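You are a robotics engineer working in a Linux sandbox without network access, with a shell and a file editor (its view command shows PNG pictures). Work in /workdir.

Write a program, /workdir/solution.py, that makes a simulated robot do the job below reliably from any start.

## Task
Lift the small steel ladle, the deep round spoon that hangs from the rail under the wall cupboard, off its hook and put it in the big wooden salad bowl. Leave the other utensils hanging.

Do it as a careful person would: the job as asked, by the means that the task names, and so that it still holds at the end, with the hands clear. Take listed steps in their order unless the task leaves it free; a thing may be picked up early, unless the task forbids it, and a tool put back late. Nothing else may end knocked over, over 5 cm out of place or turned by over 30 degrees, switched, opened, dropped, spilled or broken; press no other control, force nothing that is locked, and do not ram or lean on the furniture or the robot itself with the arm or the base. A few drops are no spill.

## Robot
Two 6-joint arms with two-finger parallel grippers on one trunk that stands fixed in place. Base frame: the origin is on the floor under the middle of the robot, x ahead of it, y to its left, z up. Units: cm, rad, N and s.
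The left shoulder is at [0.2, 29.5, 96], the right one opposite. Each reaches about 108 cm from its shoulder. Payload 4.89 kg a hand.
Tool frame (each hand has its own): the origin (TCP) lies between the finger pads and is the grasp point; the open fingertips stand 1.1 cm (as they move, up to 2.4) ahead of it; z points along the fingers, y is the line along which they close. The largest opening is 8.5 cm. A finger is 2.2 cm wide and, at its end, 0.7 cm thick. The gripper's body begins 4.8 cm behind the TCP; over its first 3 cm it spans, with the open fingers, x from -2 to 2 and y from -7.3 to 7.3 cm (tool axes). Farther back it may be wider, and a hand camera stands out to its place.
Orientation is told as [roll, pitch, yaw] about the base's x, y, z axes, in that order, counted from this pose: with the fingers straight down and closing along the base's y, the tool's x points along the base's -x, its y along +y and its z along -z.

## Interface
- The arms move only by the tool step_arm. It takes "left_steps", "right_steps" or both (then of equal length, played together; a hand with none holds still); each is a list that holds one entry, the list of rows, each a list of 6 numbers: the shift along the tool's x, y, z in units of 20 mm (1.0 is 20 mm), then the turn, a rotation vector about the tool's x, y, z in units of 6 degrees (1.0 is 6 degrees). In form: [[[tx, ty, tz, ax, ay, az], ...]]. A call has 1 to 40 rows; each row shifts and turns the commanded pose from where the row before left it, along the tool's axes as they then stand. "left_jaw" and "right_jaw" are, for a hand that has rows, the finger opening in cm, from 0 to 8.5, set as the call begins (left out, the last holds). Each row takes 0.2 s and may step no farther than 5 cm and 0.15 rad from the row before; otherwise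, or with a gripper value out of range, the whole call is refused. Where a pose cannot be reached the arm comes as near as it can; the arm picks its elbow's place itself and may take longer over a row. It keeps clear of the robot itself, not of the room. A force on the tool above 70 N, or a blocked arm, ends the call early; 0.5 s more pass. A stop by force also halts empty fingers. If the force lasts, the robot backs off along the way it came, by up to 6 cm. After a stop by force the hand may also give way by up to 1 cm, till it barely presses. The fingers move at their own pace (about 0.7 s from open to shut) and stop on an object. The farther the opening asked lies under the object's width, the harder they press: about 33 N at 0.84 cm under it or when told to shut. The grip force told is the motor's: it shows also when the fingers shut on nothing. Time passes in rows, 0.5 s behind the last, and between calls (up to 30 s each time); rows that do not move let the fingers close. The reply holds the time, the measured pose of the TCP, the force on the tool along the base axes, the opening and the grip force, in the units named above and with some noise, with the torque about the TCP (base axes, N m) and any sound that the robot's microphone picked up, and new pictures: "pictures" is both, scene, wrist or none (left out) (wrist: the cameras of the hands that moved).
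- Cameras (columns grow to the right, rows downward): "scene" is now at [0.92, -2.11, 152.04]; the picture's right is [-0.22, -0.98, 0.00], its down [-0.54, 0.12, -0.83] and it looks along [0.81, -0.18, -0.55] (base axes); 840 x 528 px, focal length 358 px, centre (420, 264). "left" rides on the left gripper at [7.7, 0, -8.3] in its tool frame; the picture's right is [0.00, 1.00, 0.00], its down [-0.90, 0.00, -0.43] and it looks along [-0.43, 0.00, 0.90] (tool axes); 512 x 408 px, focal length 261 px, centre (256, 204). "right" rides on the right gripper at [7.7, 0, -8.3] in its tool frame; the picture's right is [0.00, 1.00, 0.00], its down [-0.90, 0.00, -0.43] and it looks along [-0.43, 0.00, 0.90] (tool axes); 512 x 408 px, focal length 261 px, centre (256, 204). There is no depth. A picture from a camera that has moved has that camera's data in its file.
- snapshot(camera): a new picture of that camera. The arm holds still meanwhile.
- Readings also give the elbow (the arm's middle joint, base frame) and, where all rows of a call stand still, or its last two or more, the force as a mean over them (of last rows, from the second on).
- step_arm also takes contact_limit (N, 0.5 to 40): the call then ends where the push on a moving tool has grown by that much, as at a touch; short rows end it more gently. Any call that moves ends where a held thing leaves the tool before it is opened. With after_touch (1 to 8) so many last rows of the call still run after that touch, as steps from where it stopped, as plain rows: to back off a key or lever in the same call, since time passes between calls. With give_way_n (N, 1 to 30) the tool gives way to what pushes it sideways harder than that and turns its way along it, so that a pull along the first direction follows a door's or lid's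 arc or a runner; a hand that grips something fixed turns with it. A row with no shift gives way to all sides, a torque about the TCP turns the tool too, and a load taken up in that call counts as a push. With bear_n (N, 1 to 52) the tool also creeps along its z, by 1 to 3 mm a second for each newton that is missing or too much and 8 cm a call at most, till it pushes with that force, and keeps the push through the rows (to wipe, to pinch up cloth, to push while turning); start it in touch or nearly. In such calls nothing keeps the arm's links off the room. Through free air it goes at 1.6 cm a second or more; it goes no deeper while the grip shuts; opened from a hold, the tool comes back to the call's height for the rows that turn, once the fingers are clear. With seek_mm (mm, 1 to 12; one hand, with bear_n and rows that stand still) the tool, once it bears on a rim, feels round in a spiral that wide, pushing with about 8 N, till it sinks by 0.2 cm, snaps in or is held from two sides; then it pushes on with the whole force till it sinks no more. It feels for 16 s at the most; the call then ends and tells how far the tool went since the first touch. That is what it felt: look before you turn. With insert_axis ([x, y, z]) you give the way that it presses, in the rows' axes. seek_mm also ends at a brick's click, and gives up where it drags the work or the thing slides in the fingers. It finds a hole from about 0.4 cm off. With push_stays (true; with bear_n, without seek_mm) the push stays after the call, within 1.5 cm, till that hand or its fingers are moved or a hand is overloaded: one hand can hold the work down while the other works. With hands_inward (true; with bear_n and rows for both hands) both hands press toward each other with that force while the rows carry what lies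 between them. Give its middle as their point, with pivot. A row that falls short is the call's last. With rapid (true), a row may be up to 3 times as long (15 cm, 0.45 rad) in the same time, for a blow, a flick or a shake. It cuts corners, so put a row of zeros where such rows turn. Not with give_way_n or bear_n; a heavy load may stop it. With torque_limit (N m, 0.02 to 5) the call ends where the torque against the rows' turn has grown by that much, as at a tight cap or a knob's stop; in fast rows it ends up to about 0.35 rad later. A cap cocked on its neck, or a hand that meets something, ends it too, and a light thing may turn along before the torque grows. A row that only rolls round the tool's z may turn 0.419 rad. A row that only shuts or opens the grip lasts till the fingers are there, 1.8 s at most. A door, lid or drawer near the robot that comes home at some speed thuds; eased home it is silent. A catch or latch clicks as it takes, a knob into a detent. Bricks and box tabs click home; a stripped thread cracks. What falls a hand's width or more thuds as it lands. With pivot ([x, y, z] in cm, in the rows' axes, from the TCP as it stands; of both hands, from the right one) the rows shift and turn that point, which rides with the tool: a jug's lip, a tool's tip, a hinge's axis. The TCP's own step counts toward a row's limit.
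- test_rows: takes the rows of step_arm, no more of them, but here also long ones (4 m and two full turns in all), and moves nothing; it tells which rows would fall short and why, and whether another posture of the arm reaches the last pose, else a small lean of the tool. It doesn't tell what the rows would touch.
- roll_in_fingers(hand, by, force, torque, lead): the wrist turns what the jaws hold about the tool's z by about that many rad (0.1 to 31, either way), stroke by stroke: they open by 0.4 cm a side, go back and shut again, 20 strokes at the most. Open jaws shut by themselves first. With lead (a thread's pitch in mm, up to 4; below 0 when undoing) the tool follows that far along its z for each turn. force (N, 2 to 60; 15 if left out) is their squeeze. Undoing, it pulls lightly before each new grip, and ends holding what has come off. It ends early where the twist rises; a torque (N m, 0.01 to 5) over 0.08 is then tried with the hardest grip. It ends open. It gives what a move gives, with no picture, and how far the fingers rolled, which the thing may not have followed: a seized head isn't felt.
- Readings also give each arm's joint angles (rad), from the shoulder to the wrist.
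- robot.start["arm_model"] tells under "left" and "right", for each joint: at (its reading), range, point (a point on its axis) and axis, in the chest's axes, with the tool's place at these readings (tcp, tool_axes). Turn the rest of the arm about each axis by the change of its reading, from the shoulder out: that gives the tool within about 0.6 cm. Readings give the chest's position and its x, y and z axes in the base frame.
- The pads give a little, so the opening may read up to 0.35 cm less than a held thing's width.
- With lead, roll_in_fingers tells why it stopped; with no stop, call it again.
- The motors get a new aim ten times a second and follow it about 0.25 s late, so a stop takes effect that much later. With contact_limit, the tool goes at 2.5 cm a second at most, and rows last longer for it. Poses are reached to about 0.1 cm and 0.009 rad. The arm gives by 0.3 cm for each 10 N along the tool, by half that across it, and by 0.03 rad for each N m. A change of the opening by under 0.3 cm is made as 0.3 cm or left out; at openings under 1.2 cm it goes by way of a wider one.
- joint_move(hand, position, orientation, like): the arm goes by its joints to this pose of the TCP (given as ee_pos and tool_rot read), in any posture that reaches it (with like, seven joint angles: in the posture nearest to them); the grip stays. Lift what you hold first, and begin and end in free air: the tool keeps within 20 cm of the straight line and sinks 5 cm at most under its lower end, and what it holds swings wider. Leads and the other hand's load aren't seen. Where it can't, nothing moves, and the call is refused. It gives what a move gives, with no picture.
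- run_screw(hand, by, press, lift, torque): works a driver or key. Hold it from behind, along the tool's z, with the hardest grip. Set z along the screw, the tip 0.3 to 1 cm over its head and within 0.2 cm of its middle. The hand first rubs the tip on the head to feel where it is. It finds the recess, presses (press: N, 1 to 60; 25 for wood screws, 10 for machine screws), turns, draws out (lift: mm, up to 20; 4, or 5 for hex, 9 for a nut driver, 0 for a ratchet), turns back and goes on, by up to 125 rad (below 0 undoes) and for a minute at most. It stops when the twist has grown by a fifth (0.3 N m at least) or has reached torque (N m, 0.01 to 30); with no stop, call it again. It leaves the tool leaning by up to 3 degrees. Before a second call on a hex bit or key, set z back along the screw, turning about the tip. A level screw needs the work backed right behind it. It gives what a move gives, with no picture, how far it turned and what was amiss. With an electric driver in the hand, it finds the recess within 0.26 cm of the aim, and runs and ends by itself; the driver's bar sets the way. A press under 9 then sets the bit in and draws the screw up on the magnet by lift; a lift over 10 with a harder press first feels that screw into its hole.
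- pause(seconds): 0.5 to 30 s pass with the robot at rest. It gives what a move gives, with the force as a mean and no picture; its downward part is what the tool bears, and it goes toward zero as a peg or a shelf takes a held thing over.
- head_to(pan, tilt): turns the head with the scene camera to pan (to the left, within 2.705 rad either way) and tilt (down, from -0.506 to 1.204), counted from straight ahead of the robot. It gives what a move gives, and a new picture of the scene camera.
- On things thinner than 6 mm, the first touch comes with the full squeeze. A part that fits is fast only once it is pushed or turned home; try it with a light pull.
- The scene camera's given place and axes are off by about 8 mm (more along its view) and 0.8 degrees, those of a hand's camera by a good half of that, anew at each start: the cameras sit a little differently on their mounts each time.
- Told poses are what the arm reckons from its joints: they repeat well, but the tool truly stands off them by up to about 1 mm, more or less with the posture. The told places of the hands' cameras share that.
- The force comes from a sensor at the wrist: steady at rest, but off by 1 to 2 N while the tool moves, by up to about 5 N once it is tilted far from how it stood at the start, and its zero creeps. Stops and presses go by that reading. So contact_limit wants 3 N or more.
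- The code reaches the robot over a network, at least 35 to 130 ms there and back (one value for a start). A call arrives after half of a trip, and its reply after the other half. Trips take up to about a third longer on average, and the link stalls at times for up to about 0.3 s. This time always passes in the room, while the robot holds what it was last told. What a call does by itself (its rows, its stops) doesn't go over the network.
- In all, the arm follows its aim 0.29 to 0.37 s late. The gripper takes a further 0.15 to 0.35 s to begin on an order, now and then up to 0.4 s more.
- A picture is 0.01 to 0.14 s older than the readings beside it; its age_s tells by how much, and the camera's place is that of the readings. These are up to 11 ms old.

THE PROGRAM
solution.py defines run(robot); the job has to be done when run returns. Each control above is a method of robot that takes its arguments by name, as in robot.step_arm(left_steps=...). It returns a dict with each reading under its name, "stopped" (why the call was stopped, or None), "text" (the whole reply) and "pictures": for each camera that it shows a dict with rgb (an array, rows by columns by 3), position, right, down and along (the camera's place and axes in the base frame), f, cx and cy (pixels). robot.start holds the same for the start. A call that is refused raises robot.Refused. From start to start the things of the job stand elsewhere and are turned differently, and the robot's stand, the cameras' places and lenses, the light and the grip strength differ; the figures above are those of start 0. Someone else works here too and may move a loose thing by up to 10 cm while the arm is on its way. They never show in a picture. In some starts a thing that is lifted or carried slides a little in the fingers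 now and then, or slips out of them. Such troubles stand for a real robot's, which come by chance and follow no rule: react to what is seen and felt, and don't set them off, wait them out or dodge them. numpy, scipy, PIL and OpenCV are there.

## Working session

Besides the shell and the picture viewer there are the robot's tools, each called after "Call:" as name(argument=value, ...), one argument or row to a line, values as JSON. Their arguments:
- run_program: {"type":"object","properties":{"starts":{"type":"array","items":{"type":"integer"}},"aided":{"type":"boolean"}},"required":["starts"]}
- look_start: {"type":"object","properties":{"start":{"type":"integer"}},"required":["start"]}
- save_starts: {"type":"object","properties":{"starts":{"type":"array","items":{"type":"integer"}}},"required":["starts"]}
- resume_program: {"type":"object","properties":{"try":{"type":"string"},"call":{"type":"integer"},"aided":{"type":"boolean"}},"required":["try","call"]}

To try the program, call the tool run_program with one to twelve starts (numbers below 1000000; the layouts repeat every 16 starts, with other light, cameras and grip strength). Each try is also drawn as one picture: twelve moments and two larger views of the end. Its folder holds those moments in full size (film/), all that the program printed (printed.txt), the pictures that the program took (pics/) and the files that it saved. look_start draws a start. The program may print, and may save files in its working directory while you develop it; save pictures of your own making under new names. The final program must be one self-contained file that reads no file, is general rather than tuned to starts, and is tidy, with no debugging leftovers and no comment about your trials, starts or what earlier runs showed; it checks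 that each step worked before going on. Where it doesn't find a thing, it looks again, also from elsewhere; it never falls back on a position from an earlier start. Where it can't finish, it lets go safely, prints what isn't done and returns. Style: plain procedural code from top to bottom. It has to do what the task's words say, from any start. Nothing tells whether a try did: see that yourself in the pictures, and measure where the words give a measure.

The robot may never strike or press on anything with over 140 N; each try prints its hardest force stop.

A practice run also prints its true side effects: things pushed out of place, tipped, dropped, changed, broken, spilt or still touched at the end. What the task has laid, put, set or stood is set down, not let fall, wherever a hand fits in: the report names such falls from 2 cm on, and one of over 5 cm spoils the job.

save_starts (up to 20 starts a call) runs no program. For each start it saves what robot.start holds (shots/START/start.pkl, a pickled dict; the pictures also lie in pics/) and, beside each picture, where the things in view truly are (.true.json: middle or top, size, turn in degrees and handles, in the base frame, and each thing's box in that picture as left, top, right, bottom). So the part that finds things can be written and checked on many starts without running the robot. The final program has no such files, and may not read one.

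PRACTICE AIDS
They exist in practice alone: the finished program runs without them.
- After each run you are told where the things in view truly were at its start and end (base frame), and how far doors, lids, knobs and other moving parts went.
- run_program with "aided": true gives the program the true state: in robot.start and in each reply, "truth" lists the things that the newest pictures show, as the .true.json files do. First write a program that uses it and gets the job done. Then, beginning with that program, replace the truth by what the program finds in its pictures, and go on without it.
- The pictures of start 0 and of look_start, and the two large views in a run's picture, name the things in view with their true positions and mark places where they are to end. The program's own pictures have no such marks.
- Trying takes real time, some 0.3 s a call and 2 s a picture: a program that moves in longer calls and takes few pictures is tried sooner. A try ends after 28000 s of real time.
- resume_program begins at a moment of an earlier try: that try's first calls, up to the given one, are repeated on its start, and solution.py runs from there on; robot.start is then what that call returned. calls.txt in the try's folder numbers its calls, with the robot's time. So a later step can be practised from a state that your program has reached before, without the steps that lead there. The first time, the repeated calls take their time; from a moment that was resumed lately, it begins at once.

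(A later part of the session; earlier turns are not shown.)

View /workdir/dev/m0.png

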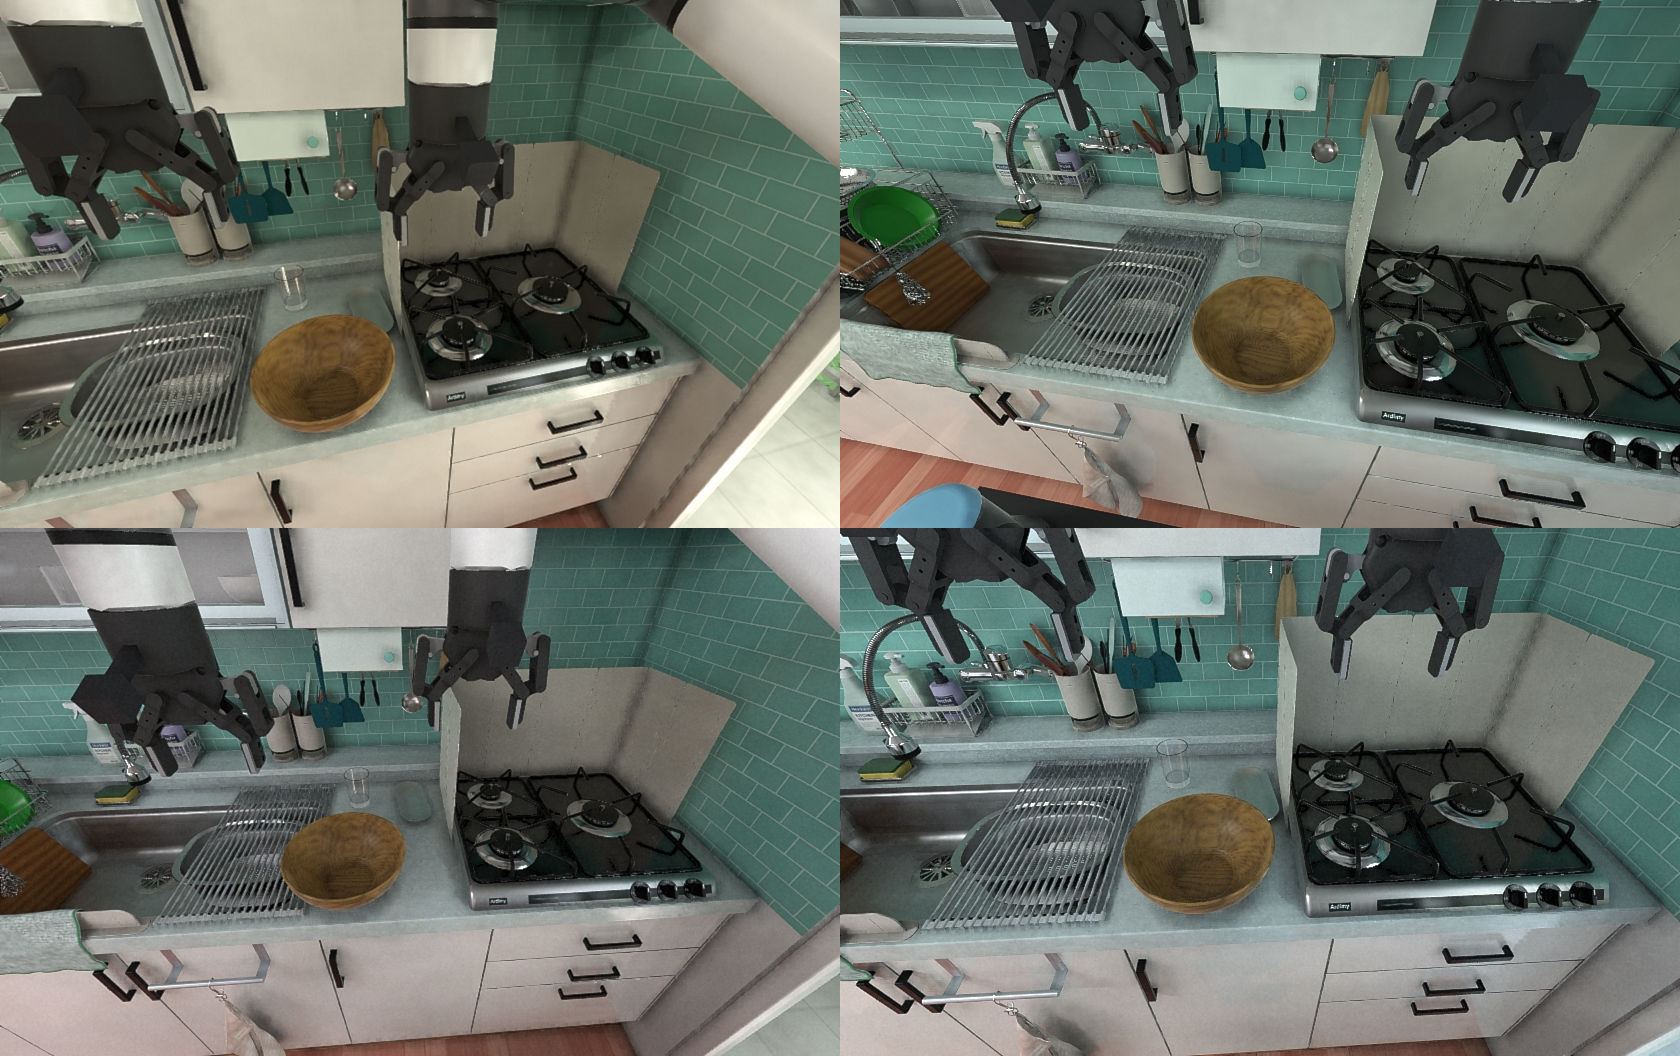

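View /workdir/dev/m1.png

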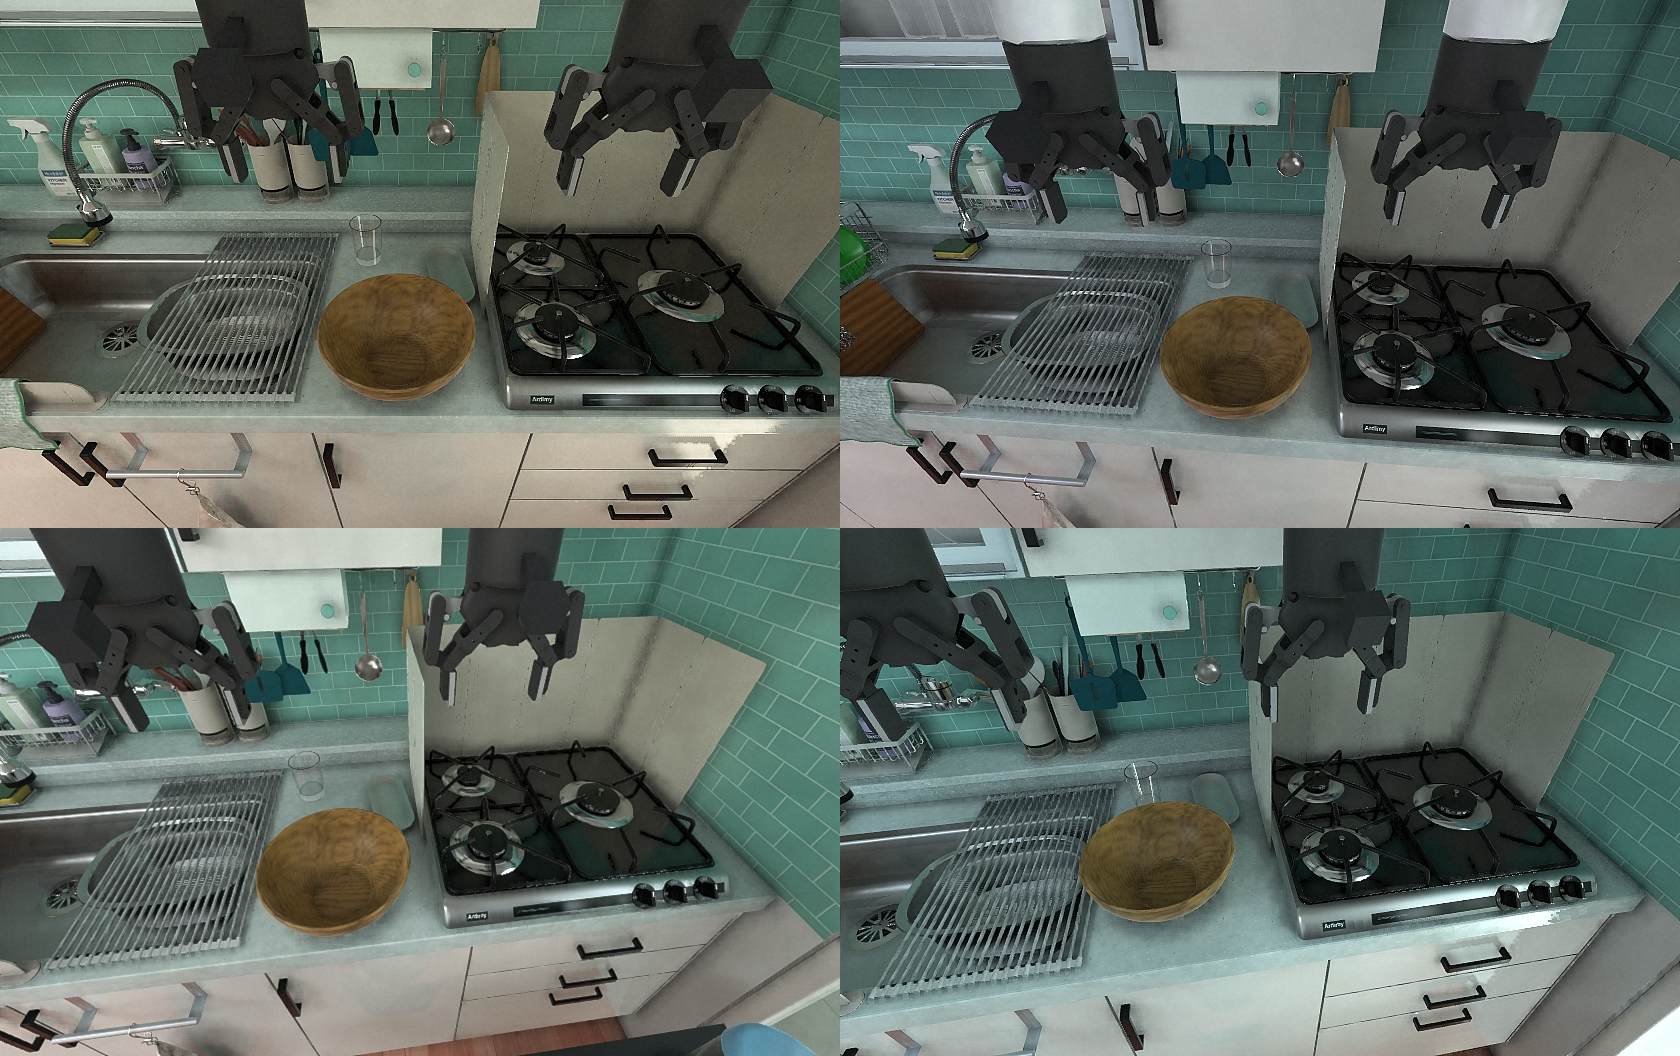

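View /workdir/dev/m2.png

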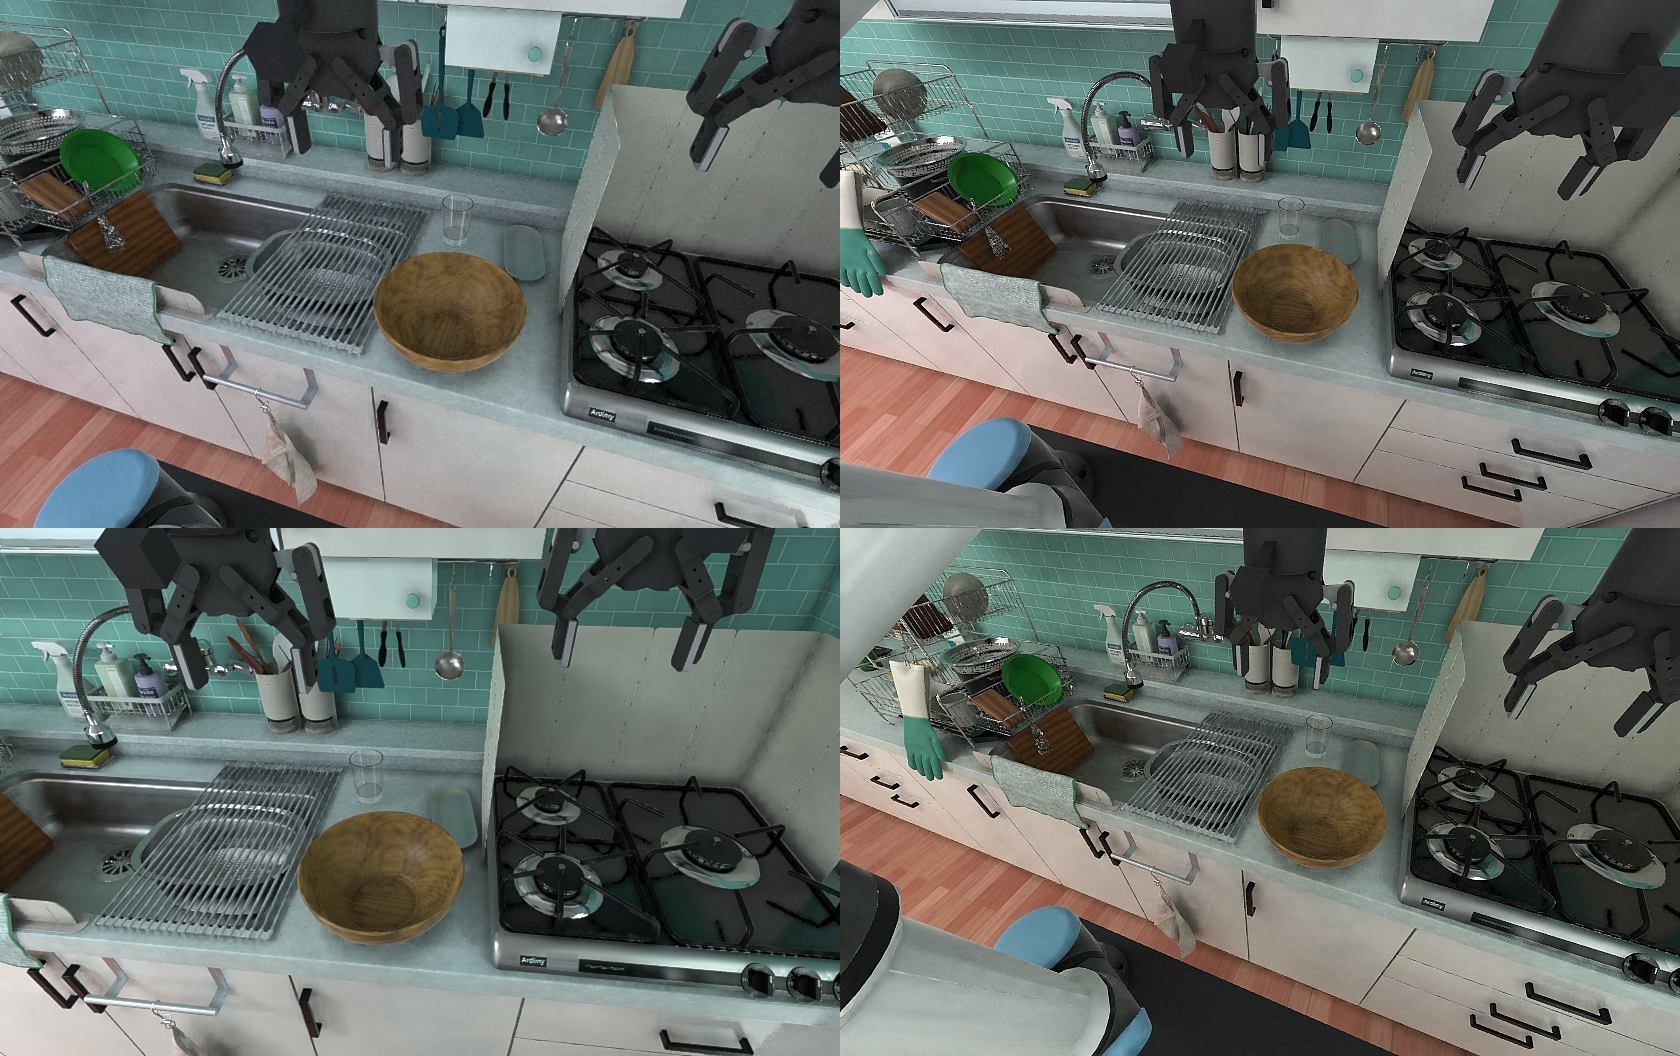

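View /workdir/dev/m3.png

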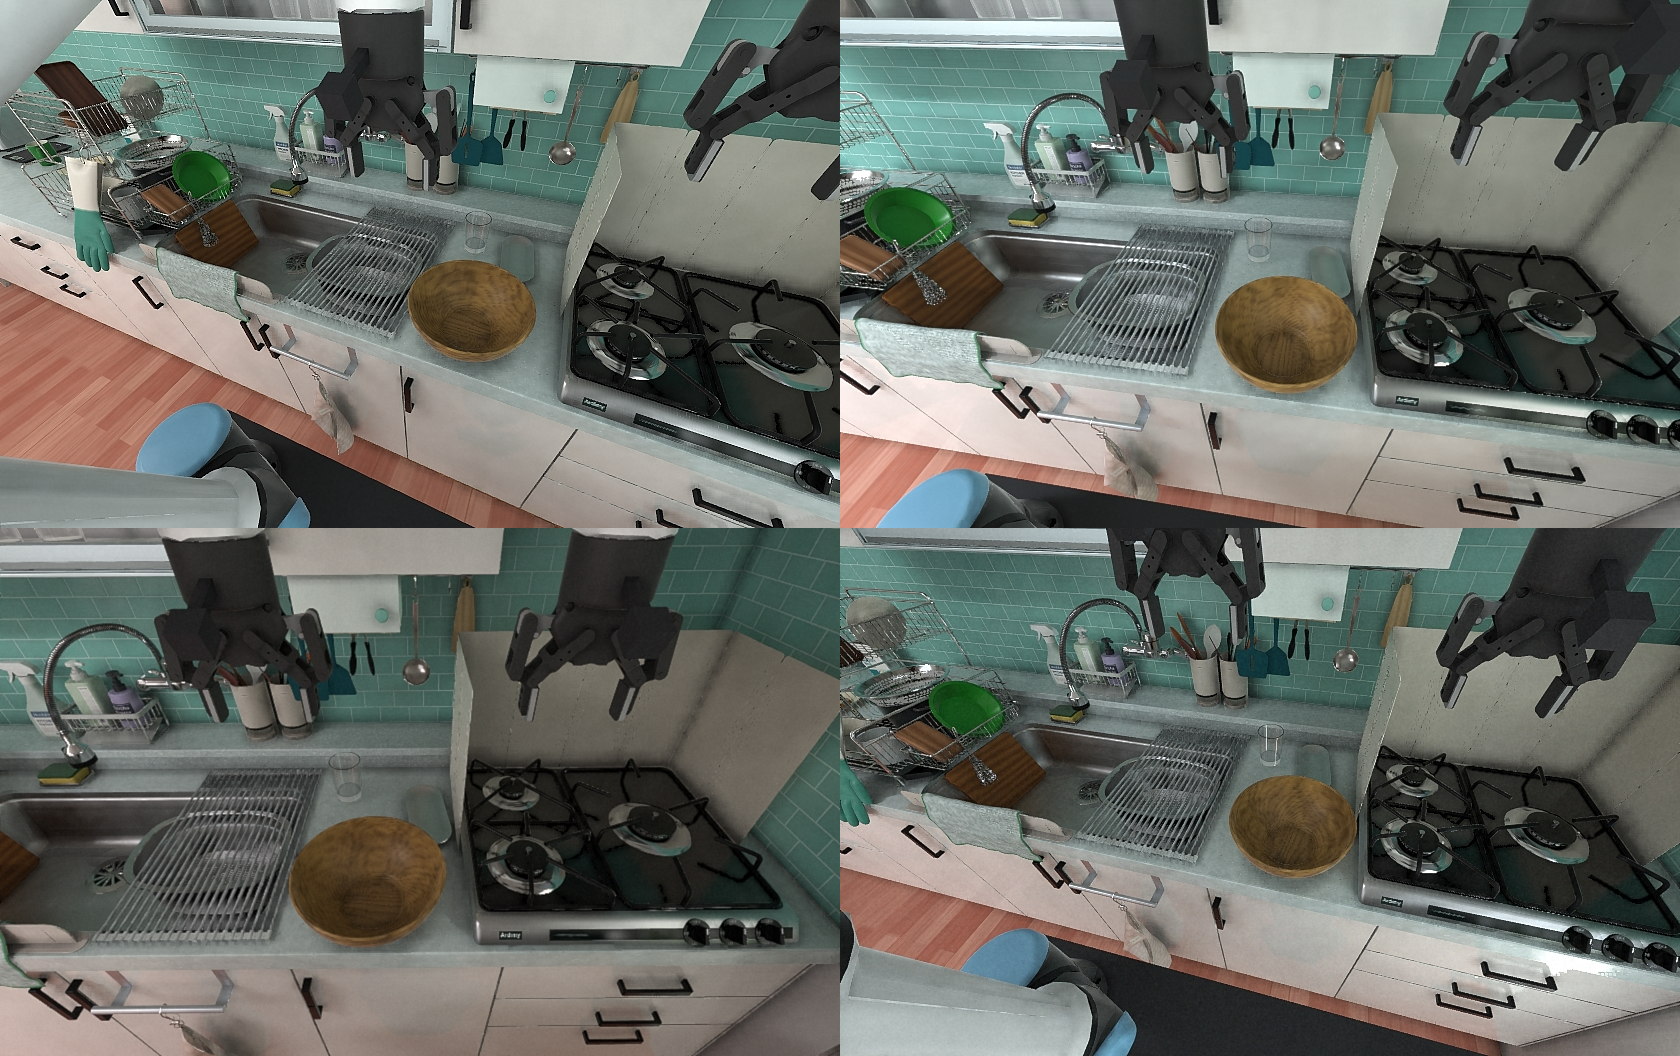

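```bash
cd /workdir; python3 -c "
from PIL import Image
import json
M=Image.new('RGB',(1600,800))
for j,k in enumerate([4,10,8,7]):
    t=json.load(open(f'shots/{k}/pics/000_scene.true.json'))['things'][0]['box']
    cx=(t[0]+t[2])//2;cy=(t[1]+t[3])//2-10
    M.paste(Image.open(f'shots/{k}/pics/000_scene.png').crop((cx-40,cy-80,cx+40,cy+80)).resize((400,800),Image.LANCZOS),(400*j,0))
M.save('dev/z.png')
import pickle
for i in range(16):
    s=pickle.load(open(f'shots/{i}/start.pkl','rb'))
    print(i,s['left_ee_pos'],s['left_tool_rot'],s['right_ee_pos'],s['right_tool_rot'],s['head pan, tilt'],s['pictures']['scene']['f'],s['pictures']['left']['f'],s['pictures']['right']['f'],s['chest position'],s['pictures']['scene']['position'])
"
```

```text
0 [36.51, 13.19, 137.64] [0.0, 0.0, 0.0] [36.24, -13.82, 133.57] [0.0, 0.0, 0.0] [-0.218, 0.585] 357.9 261.4 261.4 [-0.0, -0.01, 96.0] [  0.92  -2.11 152.04]
1 [33.16, 20.12, 139.61] [0.0, 0.0, 0.0] [36.58, -12.91, 133.55] [0.0, 0.0, 0.0] [0.176, 0.696] 353.6 261.4 261.4 [0.0, -0.01, 95.99] [  0.56   1.64 150.96]
2 [33.37, 19.92, 133.54] [0.002, 0.0, -0.003] [37.6, -9.66, 135.88] [0.0, 0.0, 0.0] [-0.077, 0.634] 332.6 261.4 261.4 [-0.02, -0.01, 96.01] [  0.95  -0.73 151.57]
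3 [33.92, 18.88, 138.98] [0.0, 0.0, -0.002] [36.3, -13.81, 135.84] [0.0, 0.0, 0.0] [-0.051, 0.686] 383.2 261.4 261.4 [0.01, 0.01, 96.0] [  0.75  -0.48 151.06]
4 [36.81, 12.39, 133.57] [0.0, 0.0, 0.0] [34.45, -17.9, 133.53] [0.0, 0.0, 0.0] [0.002, 0.681] 402.2 261.4 261.4 [0.01, -0.0, 96.0] [7.9000e-01 1.0000e-02 1.5113e+02]
5 [33.95, 18.74, 133.58] [0.0, 0.0, -0.002] [35.91, -14.72, 133.58] [0.0, 0.0, 0.0] [0.086, 0.618] 395.7 261.4 261.4 [0.01, 0.0, 96.02] [  1.     0.81 151.71]
6 [35.09, 16.54, 133.59] [0.0, 0.0, 0.0] [36.47, -13.49, 133.52] [-0.002, 0.0, 0.0] [-0.12, 0.712] 363.9 261.4 261.4 [0.03, 0.01, 96.0] [  0.57  -1.11 150.82]
7 [34.66, 17.5, 135.83] [0.0, 0.0, 0.0] [36.33, -13.87, 133.59] [0.0, 0.0, -0.003] [-0.168, 0.654] 409.9 261.4 261.4 [0.01, -0.0, 96.0] [  0.76  -1.59 151.36]
8 [32.9, 20.6, 133.52] [0.002, 0.002, 0.0] [35.93, -14.62, 135.91] [0.0, 0.0, 0.0] [0.302, 0.712] 402.0 261.4 261.4 [-0.01, 0.0, 96.0] [  0.22   2.75 150.83]
9 [35.83, 15.04, 133.6] [-0.002, 0.0, 0.003] [35.44, -15.62, 133.51] [0.0, 0.003, -0.004] [0.239, 0.747] 330.0 261.4 261.4 [-0.01, -0.02, 95.99] [  0.21   2.15 150.5 ]
10 [33.6, 19.38, 137.1] [0.0, 0.0, 0.0] [37.31, -10.55, 138.55] [-0.002, 0.002, 0.0] [0.115, 0.654] 433.3 261.4 261.4 [0.0, 0.01, 95.99] [  0.83   1.09 151.35]
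11 [35.62, 15.4, 133.53] [0.0, 0.0, 0.0] [36.3, -13.59, 133.57] [0.0, 0.0, 0.0] [0.361, 0.768] 334.5 261.4 261.4 [-0.02, 0.01, 95.99] [ -0.22   3.16 150.31]
12 [33.22, 20.12, 133.55] [0.0, 0.0, 0.0] [36.23, -13.8, 137.74] [0.0, -0.001, -0.002] [0.374, 0.703] 326.6 261.4 261.4 [0.02, -0.02, 96.0] [4.0000e-02 3.3800e+00 1.5091e+02]
13 [35.83, 14.86, 133.57] [0.0, -0.002, -0.002] [34.46, -17.85, 137.04] [0.005, -0.003, 0.003] [0.131, 0.703] 339.9 261.4 261.4 [-0.01, 0.0, 96.0] [  0.6    1.22 150.91]
14 [35.51, 15.57, 133.49] [0.0, 0.0, 0.0] [35.3, -16.06, 133.54] [0.0, 0.0, 0.0] [0.0, 0.696] 387.9 261.4 261.4 [0.0, 0.01, 95.99] [ 1.6400e+00 -1.0000e-02  1.5021e+02]
15 [34.44, 17.83, 138.9] [0.0, 0.0, -0.002] [35.92, -14.66, 133.57] [0.0, 0.0, -0.002] [0.227, 0.764] 317.4 261.4 261.4 [-0.01, 0.01, 96.0] [  0.16   2.02 150.35]
```

View /workdir/dev/z.png

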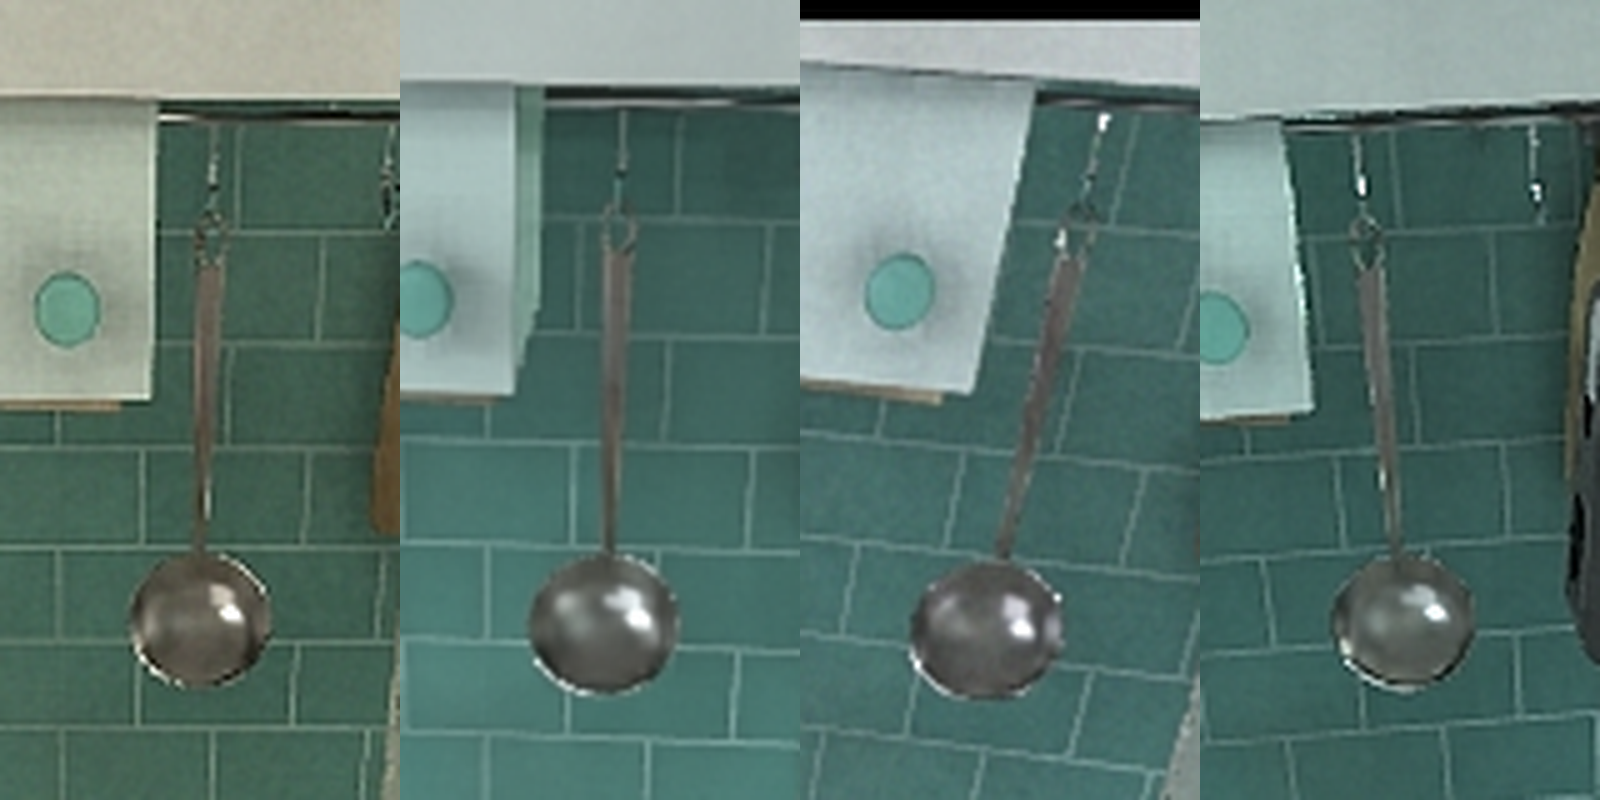

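```bash
cd /workdir; cat > dev/kin.py <<'EOF'
import pickle, numpy as np
from scipy.spatial.transform import Rotation as Rot
from scipy.optimize import least_squares
np.set_printoptions(precision=2,suppress=True,linewidth=160)
S=pickle.load(open('/workdir/shots/0/start.pkl','rb'))
R0=np.diag([-1.,1,-1])
def ori(roll,pitch,yaw): return Rot.from_euler('xyz',[roll,pitch,yaw],degrees=True).as_matrix()@R0
def fk(hand,q):
    m=S['arm_model'][hand]; R=np.eye(3); t=np.zeros(3); pts=[]; axs=[]
    for i in range(7):
        p=np.array(m['point'][i]); a=np.array(m['axis'][i])
        pts.append(R@p+t+[0,0,96]); axs.append(R@a)
        if i==2: continue
        Ri=Rot.from_rotvec(a/np.linalg.norm(a)*(q[i]-m['at'][i])).as_matrix()
        t=t+R@(p-Ri@p); R=R@Ri
    return R@np.array(m['tcp'])+t+[0,0,96], R@np.array(m['tool_axes']).T, np.array(pts), np.array(axs)
def ik(hand,p,R,q0):
    m=S['arm_model'][hand]; idx=[0,1,3,4,5,6]; rg=np.array(m['range'])[idx]
    def res(x):
        q=np.zeros(7); q[idx]=x
        a,b,_,_=fk(hand,q); return np.r_[a-p,30*Rot.from_matrix(R.T@b).as_rotvec()]
    r=least_squares(res,np.clip(np.array(q0)[idx],rg[:,0]+1e-3,rg[:,1]-1e-3),bounds=(rg[:,0],rg[:,1]))
    q=np.zeros(7); q[idx]=r.x
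    return q,np.linalg.norm(r.fun)
if __name__=='__main__':
    for hand in ['left','right']:
      for x0,y0 in [(97.5,-4.8),(92.5,-4.8),(92.5,5.2),(87.5,0.2)]:
        for pitch,yaw in [(-90,0),(-90,-10),(-90,-20),(-80,-10),(-70,-10),(-80,0),(-70,0)]:
            if hand=='right': yaw=-yaw
            q0=[0.5,0.8,0,1,2.0,1.57,0]
            q,e=ik(hand,np.array([x0+1,y0,124]),ori(0,pitch,yaw),q0)
            _,_,P,_=fk(hand,q)
            print(hand,x0,y0,pitch,yaw,'err %.2f'%e,q,'w1 rel',P[4]-[x0,y0,0],'elbow',P[3])
EOF
python3 dev/kin.py
```

```text
left 97.5 -4.8 -90 0 err 1.77 [0.43 1.33 0.   0.03 2.93 1.98 0.  ] w1 rel [-19.31  13.02 113.87] elbow [ 43.28  24.19 105.99]
left 97.5 -4.8 -90 -10 err 0.01 [0.39 1.33 0.   0.03 2.94 1.78 0.  ] w1 rel [-18.03  15.96 114.  ] elbow [ 43.95  25.71 106.05]
left 97.5 -4.8 -90 -20 err 0.00 [0.34 1.19 0.   0.33 3.09 1.56 0.  ] w1 rel [-17.56  20.26 114.  ] elbow [ 42.99  28.36 111.89]
left 97.5 -4.8 -80 -10 err 0.00 [0.39 1.21 0.   0.17 2.77 1.78 0.04] w1 rel [-19.32  16.56 118.36] elbow [ 42.54  26.32 111.02]
left 97.5 -4.8 -70 -10 err 0.40 [0.38 1.22 0.   0.03 2.47 1.76 0.07] w1 rel [-20.17  17.28 122.7 ] elbow [ 42.77  26.42 110.56]
left 97.5 -4.8 -80 0 err 1.37 [0.43 1.28 0.   0.03 2.7  1.98 0.08] w1 rel [-20.28  13.41 118.04] elbow [ 42.74  24.41 108.15]
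left 97.5 -4.8 -70 0 err 1.83 [0.42 1.23 0.   0.03 2.47 1.95 0.15] w1 rel [-21.22  14.41 122.16] elbow [ 42.22  24.94 110.28]
left 92.5 -4.8 -90 0 err 0.00 [0.47 1.13 0.   0.45 3.15 2.04 0.  ] w1 rel [-17.5   11.34 114.  ] elbow [ 39.98  24.15 114.26]
left 92.5 -4.8 -90 -10 err 0.00 [0.41 1.03 0.   0.64 3.24 1.81 0.  ] w1 rel [-17.73  15.82 114.  ] elbow [ 39.07  26.71 117.9 ]
left 92.5 -4.8 -90 -20 err 0.00 [0.36 0.98 0.   0.73 3.28 1.58 0.  ] w1 rel [-17.29  20.17 114.  ] elbow [ 38.87  28.96 119.59]
left 92.5 -4.8 -80 -10 err 0.00 [0.41 0.96 0.   0.66 3.01 1.81 0.04] w1 rel [-19.02  16.48 118.36] elbow [ 37.63  27.39 120.35]
left 92.5 -4.8 -70 -10 err 0.00 [0.41 0.93 0.   0.6  2.74 1.79 0.08] w1 rel [-19.56  16.99 122.91] elbow [ 37.01  27.78 121.35]
left 92.5 -4.8 -80 0 err 0.00 [0.46 1.04 0.   0.5  2.92 2.03 0.09] w1 rel [-18.89  12.22 118.39] elbow [ 38.57  24.94 117.33]
left 92.5 -4.8 -70 0 err 0.00 [0.46 1.01 0.   0.44 2.64 2.   0.17] w1 rel [-19.51  13.05 123.01] elbow [ 38.06  25.44 118.46]
left 92.5 5.2 -90 0 err 0.00 [0.34 0.91 0.   0.86 3.35 1.91 0.  ] w1 rel [-18.94  11.96 114.  ] elbow [ 37.43  30.05 122.01]
left 92.5 5.2 -90 -10 err 0.00 [0.28 0.86 0.   0.96 3.39 1.68 0.  ] w1 rel [-19.27  16.38 114.  ] elbow [ 36.78  32.26 123.65]
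left 92.5 5.2 -90 -20 err 0.00 [0.22 0.84 0.   1.   3.41 1.45 0.  ] w1 rel [-18.92  20.65 114.  ] elbow [ 36.73  34.27 124.34]
left 92.5 5.2 -80 -10 err 0.00 [0.28 0.8  0.   0.96 3.16 1.68 0.02] w1 rel [-20.59  16.81 118.35] elbow [ 34.96  32.81 125.73]
left 92.5 5.2 -70 -10 err 0.00 [0.28 0.76 0.   0.91 2.89 1.67 0.04] w1 rel [-21.16  17.1  122.88] elbow [ 33.89  33.18 126.84]
left 92.5 5.2 -80 0 err 0.00 [0.34 0.84 0.   0.88 3.11 1.91 0.06] w1 rel [-20.32  12.58 118.37] elbow [ 35.66  30.74 124.29]
left 92.5 5.2 -70 0 err 0.00 [0.34 0.8  0.   0.83 2.84 1.89 0.12] w1 rel [-20.95  13.17 122.94] elbow [ 34.62  31.27 125.53]
left 87.5 0.2 -90 0 err 0.00 [0.43 0.87 0.   0.95 3.39 2.   0.  ] w1 rel [-17.86  11.52 114.  ] elbow [ 35.14  27.72 123.46]
left 87.5 0.2 -90 -10 err 0.00 [0.38 0.81 0.   1.05 3.43 1.77 0.  ] w1 rel [-18.17  16.01 114.  ] elbow [ 34.42  30.02 125.25]
left 87.5 0.2 -90 -20 err 0.00 [0.31 0.78 0.   1.11 3.46 1.54 0.  ] w1 rel [-17.82  20.35 114.  ] elbow [ 34.26  32.08 126.17]
left 87.5 0.2 -80 -10 err 0.00 [0.38 0.74 0.   1.06 3.19 1.77 0.04] w1 rel [-19.47  16.6  118.36] elbow [ 32.53  30.8  127.27]
left 87.5 0.2 -70 -10 err 0.00 [0.37 0.7  0.   1.01 2.93 1.76 0.07] w1 rel [-20.02  17.04 122.9 ] elbow [ 31.34  31.36 128.43]
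left 87.5 0.2 -80 0 err 0.00 [0.43 0.8  0.   0.96 3.14 2.   0.08] w1 rel [-19.25  12.33 118.38] elbow [ 33.29  28.65 125.73]
left 87.5 0.2 -70 0 err 0.00 [0.43 0.75 0.   0.92 2.87 1.97 0.15] w1 rel [-19.88  13.09 122.99] elbow [ 32.12  29.39 127.08]
right 97.5 -4.8 -90 0 err 0.00 [ 0.33  1.08  0.    0.55  3.2   1.9  -0.  ] w1 rel [-19.15 -12.03 113.99] elbow [ 41.26 -29.36 116.09]
right 97.5 -4.8 -90 10 err 0.00 [ 0.27  1.01  0.    0.67  3.26  1.67 -0.  ] w1 rel [-19.44 -16.44 113.99] elbow [ 40.54 -31.67 118.52]
right 97.5 -4.8 -90 20 err 0.00 [ 0.21  0.99  0.    0.72  3.28  1.44 -0.  ] w1 rel [-19.05 -20.68 113.99] elbow [ 40.52 -33.76 119.41]
right 97.5 -4.8 -80 10 err 0.00 [0.27 0.95 0.   0.69 3.03 1.67 0.02] w1 rel [-20.77 -16.84 118.35] elbow [ 39.04 -32.11 120.86]
right 97.5 -4.8 -70 10 err 0.00 [0.27 0.92 0.   0.62 2.76 1.66 0.03] w1 rel [-21.34 -17.1  122.88] elbow [ 38.39 -32.33 121.78]
right 97.5 -4.8 -80 0 err 0.00 [0.32 1.01 0.   0.57 2.97 1.89 0.06] w1 rel [-20.53 -12.62 118.37] elbow [ 39.81 -29.9  118.76]
right 97.5 -4.8 -70 0 err 0.00 [0.32 0.98 0.   0.51 2.69 1.87 0.11] w1 rel [-21.16 -13.18 122.94] elbow [ 39.25 -30.26 119.75]
right 92.5 -4.8 -90 0 err 0.00 [ 0.35  0.92  0.    0.85  3.34  1.92 -0.  ] w1 rel [-18.88 -11.93 113.99] elbow [ 37.51 -29.83 121.82]
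right 92.5 -4.8 -90 10 err 0.00 [ 0.29  0.87  0.    0.95  3.39  1.69 -0.  ] w1 rel [-19.21 -16.37 113.99] elbow [ 36.85 -32.06 123.51]
right 92.5 -4.8 -90 20 err 0.00 [ 0.23  0.84  0.    0.99  3.41  1.45 -0.  ] w1 rel [-18.86 -20.64 113.99] elbow [ 36.79 -34.07 124.22]
right 92.5 -4.8 -80 10 err 0.00 [0.29 0.8  0.   0.96 3.15 1.68 0.02] w1 rel [-20.53 -16.81 118.35] elbow [ 35.05 -32.61 125.59]
right 92.5 -4.8 -70 10 err 0.00 [0.29 0.76 0.   0.9  2.89 1.68 0.04] w1 rel [-21.1  -17.1  122.88] elbow [ 33.99 -32.98 126.7 ]
right 92.5 -4.8 -80 0 err 0.00 [0.35 0.85 0.   0.87 3.1  1.91 0.06] w1 rel [-20.27 -12.57 118.37] elbow [ 35.75 -30.53 124.11]
right 92.5 -4.8 -70 0 err 0.00 [0.34 0.81 0.   0.82 2.83 1.89 0.12] w1 rel [-20.9  -13.17 122.95] elbow [ 34.73 -31.06 125.37]
right 92.5 5.2 -90 0 err 0.00 [ 0.47  1.14  0.    0.43  3.14  2.04 -0.  ] w1 rel [-17.46 -11.32 113.99] elbow [ 40.1  -23.88 113.79]
right 92.5 5.2 -90 10 err 0.00 [ 0.42  1.04  0.    0.63  3.23  1.81 -0.  ] w1 rel [-17.68 -15.8  113.99] elbow [ 39.16 -26.48 117.61]
right 92.5 5.2 -90 20 err 0.00 [ 0.36  0.99  0.    0.72  3.28  1.58 -0.  ] w1 rel [-17.24 -20.15 113.99] elbow [ 38.95 -28.74 119.36]
right 92.5 5.2 -80 10 err 0.00 [0.42 0.97 0.   0.65 3.01 1.81 0.04] w1 rel [-18.97 -16.47 118.36] elbow [ 37.74 -27.16 120.08]
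right 92.5 5.2 -70 10 err 0.00 [0.41 0.94 0.   0.58 2.74 1.8  0.08] w1 rel [-19.51 -16.99 122.91] elbow [ 37.14 -27.55 121.07]
right 92.5 5.2 -80 0 err 0.00 [0.47 1.06 0.   0.48 2.91 2.03 0.09] w1 rel [-18.84 -12.2  118.39] elbow [ 38.7  -24.68 116.94]
right 92.5 5.2 -70 0 err 0.00 [0.46 1.03 0.   0.42 2.63 2.   0.17] w1 rel [-19.46 -13.04 123.01] elbow [ 38.23 -25.18 118.04]
right 87.5 0.2 -90 0 err 0.00 [ 0.44  0.87  0.    0.93  3.38  2.01 -0.  ] w1 rel [-17.81 -11.49 113.99] elbow [ 35.22 -27.5  123.26]
right 87.5 0.2 -90 10 err 0.00 [ 0.38  0.82  0.    1.04  3.43  1.78 -0.  ] w1 rel [-18.11 -15.98 113.99] elbow [ 34.5  -29.8  125.09]
right 87.5 0.2 -90 20 err 0.00 [ 0.32  0.79  0.    1.1   3.45  1.54 -0.  ] w1 rel [-17.76 -20.33 113.99] elbow [ 34.33 -31.87 126.03]
right 87.5 0.2 -80 10 err 0.00 [0.38 0.75 0.   1.05 3.19 1.77 0.04] w1 rel [-19.41 -16.59 118.36] elbow [ 32.62 -30.59 127.12]
right 87.5 0.2 -70 10 err 0.00 [0.38 0.71 0.   1.   2.92 1.76 0.07] w1 rel [-19.96 -17.04 122.9 ] elbow [ 31.44 -31.16 128.28]
right 87.5 0.2 -80 0 err 0.00 [0.44 0.8  0.   0.95 3.13 2.   0.08] w1 rel [-19.2  -12.31 118.38] elbow [ 33.39 -28.43 125.55]
right 87.5 0.2 -70 0 err 0.00 [0.43 0.76 0.   0.91 2.86 1.97 0.16] w1 rel [-19.83 -13.09 122.99] elbow [ 32.23 -29.18 126.9 ]
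```

```bash
cd /workdir; cat > dev/lib.py <<'EOF'
import numpy as np, cv2, pickle
from scipy.spatial.transform import Rotation
np.set_printoptions(precision=2,suppress=True,linewidth=160)
DOWN=np.diag([-1.,1,-1])
def ori(pitch,yaw,roll=0): return Rotation.from_euler('xyz',[roll,pitch,yaw],degrees=True).as_matrix()@DOWN
def pose(st,hand='left'):
    return np.array(st[hand+'_ee_pos'],float), Rotation.from_euler('xyz',st[hand+'_tool_rot']).as_matrix()@DOWN
def rows_to(p,R,p1,R1,step=3.,turn=0.12):
    rv=Rotation.from_matrix(R.T@R1).as_rotvec()
    n=max(1,int(np.ceil(max(np.linalg.norm(p1-p)/step,np.linalg.norm(rv)/turn))))
    out=[]
    for i in range(n):
        Ri=R@Rotation.from_rotvec(rv*i/n).as_matrix()
        out.append([*(Ri.T@(p1-p)/n/2),*np.degrees(rv/n)/6])
    return [[float(v) for v in r] for r in out]
def move(robot,st,p1,R1,hand='left',step=3.,turn=0.12,jaw=None,**kw):
    p,R=pose(st,hand)
    rows=rows_to(p,R,np.array(p1,float),R1,step,turn)
    if jaw is not None: kw[hand+'_jaw']=jaw
    for i in range(0,len(rows),40):
        st=robot.step_arm(**{hand+'_steps':[rows[i:i+40]]},**kw)
        if st['stopped']: break
    q,Q=pose(st,hand)
    print('move',hand,np.array(p1),'->',q,'rot err %.3f'%Rotation.from_matrix(Q.T@R1).magnitude(),'F',st[hand+'_contact_force'],'M',st[hand+'_moment'],'w',st[hand+'_width'],st[hand+'_gripper_force'],st['stopped'])
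    return st
EOF
cat > dev/e1.py <<'EOF'
def run(robot):
    st=robot.start
    L=np.array([t for t in st['truth'] if t['name']=='small ladle'][0]['centre'])
    st=move(robot,st,[32,-38,135],DOWN,'right')
    st=move(robot,st,[45,18,124],ori(-30,-15))
    st=move(robot,st,L+[-30,8,-1],ori(-90,-15),pictures='both')
    print(st['text'])
    st=move(robot,st,L+[-18,5,-1],ori(-90,-15),pictures='wrist')
    st=move(robot,st,L+[-8,2,-1],ori(-90,-15),jaw=4,pictures='both')
    st=move(robot,st,L+[-5,7,-1.5],ori(-90,-35),pictures='wrist')
    st=move(robot,st,L+[-4,8,-2.5],ori(-90,-55),pictures='both')
    st=move(robot,st,L+[-18,5,-1],ori(-90,-15))
EOF
cat dev/lib.py dev/e1.py > solution.py
```

```text
(no output)
```

Call:
run_program(
  starts=[4],
  aided=true,
)

```text
start 4: the program ran to its end; ended at 15 s after 8 calls; force stops 0; side effects: none; picture: runs/002_start4/film.png
truly, at the start (base frame, cm): small ladle middle [92.5, -4.8, 122.6], turned -90.0 degrees; wooden salad bowl middle [51.0, 4.0, 91.5], turned -90.0 degrees; paper towel box door middle [77.6, 6.9, 134.3], turned to 0.0 degrees (shut 0.0, open 100.0)
truly, at the end (base frame, cm): small ladle middle [92.5, -4.8, 122.6], turned -90.0 degrees; wooden salad bowl middle [51.0, 4.0, 91.5], turned -90.0 degrees; paper towel middle [81.7, 6.5, 129.7], its own corners [[83.7, 14.0, 127.7], [83.4, -1.0, 127.7], [78.4, -1.0, 130.1], [78.4, 14.0, 130.1]], 74% lying open; paper towel box door middle [77.6, 6.9, 134.3], turned to 0.0 degrees (shut 0.0, open 100.0); silicone tipped tongs arm middle [93.4, 6.1, 121.1], turned to -0.0 degrees (shut 0.0, open 12.0); silicone tipped tongs middle [93.4, 8.7, 123.9], turned -90.0 degrees; first screen leaf middle [70.4, -14.0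, 105.5], turned to 0.0 degrees (shut 0.0, open 165.0); solid turner middle [93.5, 14.3, 121.5], turned -90.0 degrees; second screen leaf middle [85.6, -14.1, 105.5], turned to 0.0 degrees (shut 0.0, open 85.0); slotted turner middle [93.4, 21.0, 120.9], turned -90.0 degrees; third screen leaf middle [93.2, -21.9, 105.5], turned to -0.0 degrees (shut 0.0, open 165.0); drinking glass middle [82.5, 12.9, 92.0], turned -90.0 degrees; steel spoon rest middle [77.0, -7.2, 86.6], turned -82.0 degrees; bamboo paddle middle [108.0, -17.2, 124.0], turned -90.0 degrees; brown chopstick middle [103.2, 26.9, 107.9], turned -91.0 degrees; left pan support middle [67.5, -29.2, 92.1], turned -90.0 degrees
truly, parts that move: paper towel box door turns from 0 (shut) to 100 (open) degrees: 0 at the start, 0 to 0 on the way, 0 at the end; ninth rack link turns from 0 (shut) to 85 (open) degrees: -0 at the start, -0 to -0 on the way, -0 at the end; first screen leaf turns from 0 (shut) to 165 (open) degrees: 0 at the start, 0 to 0 on the way, 0 at the end; silicone tipped tongs arm turns from 0 (shut) to 12 (open) degrees: -0 at the start, -0 to -0 on the way, -0 at the end; second screen leaf turns from 0 (shut) to 85 (open) degrees: 0 at the start, 0 to 0 on the way, 0 at the end; third screen leaf turns from 0 (shut) to 165 (open) degrees: -0 at the start, -0 to -0 on the way, -0 at the end; eighth rack link turns from 0 (shut) to 85 (open) degrees: -0 at the start, -0 to -0 on the way, -0 at the end
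move right [ 32 -38 135] -> [ 32.   -37.93 134.99] rot err 0.002 F [0.4, 0.7, 0.2] M [-0.11, 0.06, 0.01] w 8.52 0.0 None
move left [ 45  18 124] -> [ 44.98  18.04 124.03] rot err 0.006 F [-2.4, -0.1, 1.4] M [0.05, -0.19, 0.05] w 8.52 0.0 None
move left [ 62.5   3.2 121.6] -> [ 62.46   3.17 121.71] rot err 0.003 F [-5.4, 1.6, 1.6] M [0.08, 0.31, -0.1] w 8.52 0.0 None
time: 6.4
left_ee_pos: [62.46, 3.17, 121.71]
left_tool_rot: [2.154, -1.569, -2.414]
left_contact_force: [-5.4, 1.6, 1.6]
left_moment: [0.08, 0.31, -0.1]
left_width: 8.52
left_gripper_force: 0.0
left_joint angles: [0.485, 0.333, 0.0, 1.913, 3.817, 1.798, -0.002]
left_elbow: [18.0, 34.89, 136.19]
right_ee_pos: [31.96, -38.0, 135.01]
right_tool_rot: [0.0, 0.0, 0.0]
right_contact_force: [0.0, 0.0, 0.1]
right_moment: [0.0, 0.0, 0.0]
right_width: 8.52
right_gripper_force: 0.0
right_joint angles: [-0.382, -0.435, 0.0, 1.325, 0.89, 1.571, -0.38]
right_elbow: [-10.29, -34.7, 134.6]
left joints allow a turn about the tool's z of: [2.967, -2.967]
chest position: [0.01, -0.01, 96.0]
chest axes: [[1.0, -0.0001, 0.0], [0.0001, 1.0, 0.0], [0.0, 0.0, 1.0]]
head pan, tilt: [0.002, 0.681]
move left [ 74.5   0.2 121.6] -> [ 74.54   0.17 121.7 ] rot err 0.003 F [-6.0, 1.8, 2.3] M [0.1, 0.4, -0.1] w 8.52 0.1 None
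move left [ 84.5  -2.8 121.6] -> [ 84.51  -2.83 121.56] rot err 0.006 F [-5.8, 2.2, 1.6] M [0.07, 0.31, -0.15] w 4.01 0.0 None
move left [ 87.5   2.2 121.1] -> [ 87.46   2.09 121.15] rot err 0.004 F [-6.9, 2.3, 2.1] M [0.2, 0.32, 0.18] w 4.01 0.1 None
move left [ 88.5   3.2 120.1] -> [ 88.55   3.3  120.17] rot err 0.005 F [-6.5, 1.7, 1.7] M [0.21, 0.2, 0.48] w 4.01 0.0 None
move left [ 74.5   0.2 121.6] -> [ 74.52   0.32 121.52] rot err 0.011 F [-5.2, 2.1, 2.0] M [0.11, 0.36, -0.15] w 4.01 0.1 None
```

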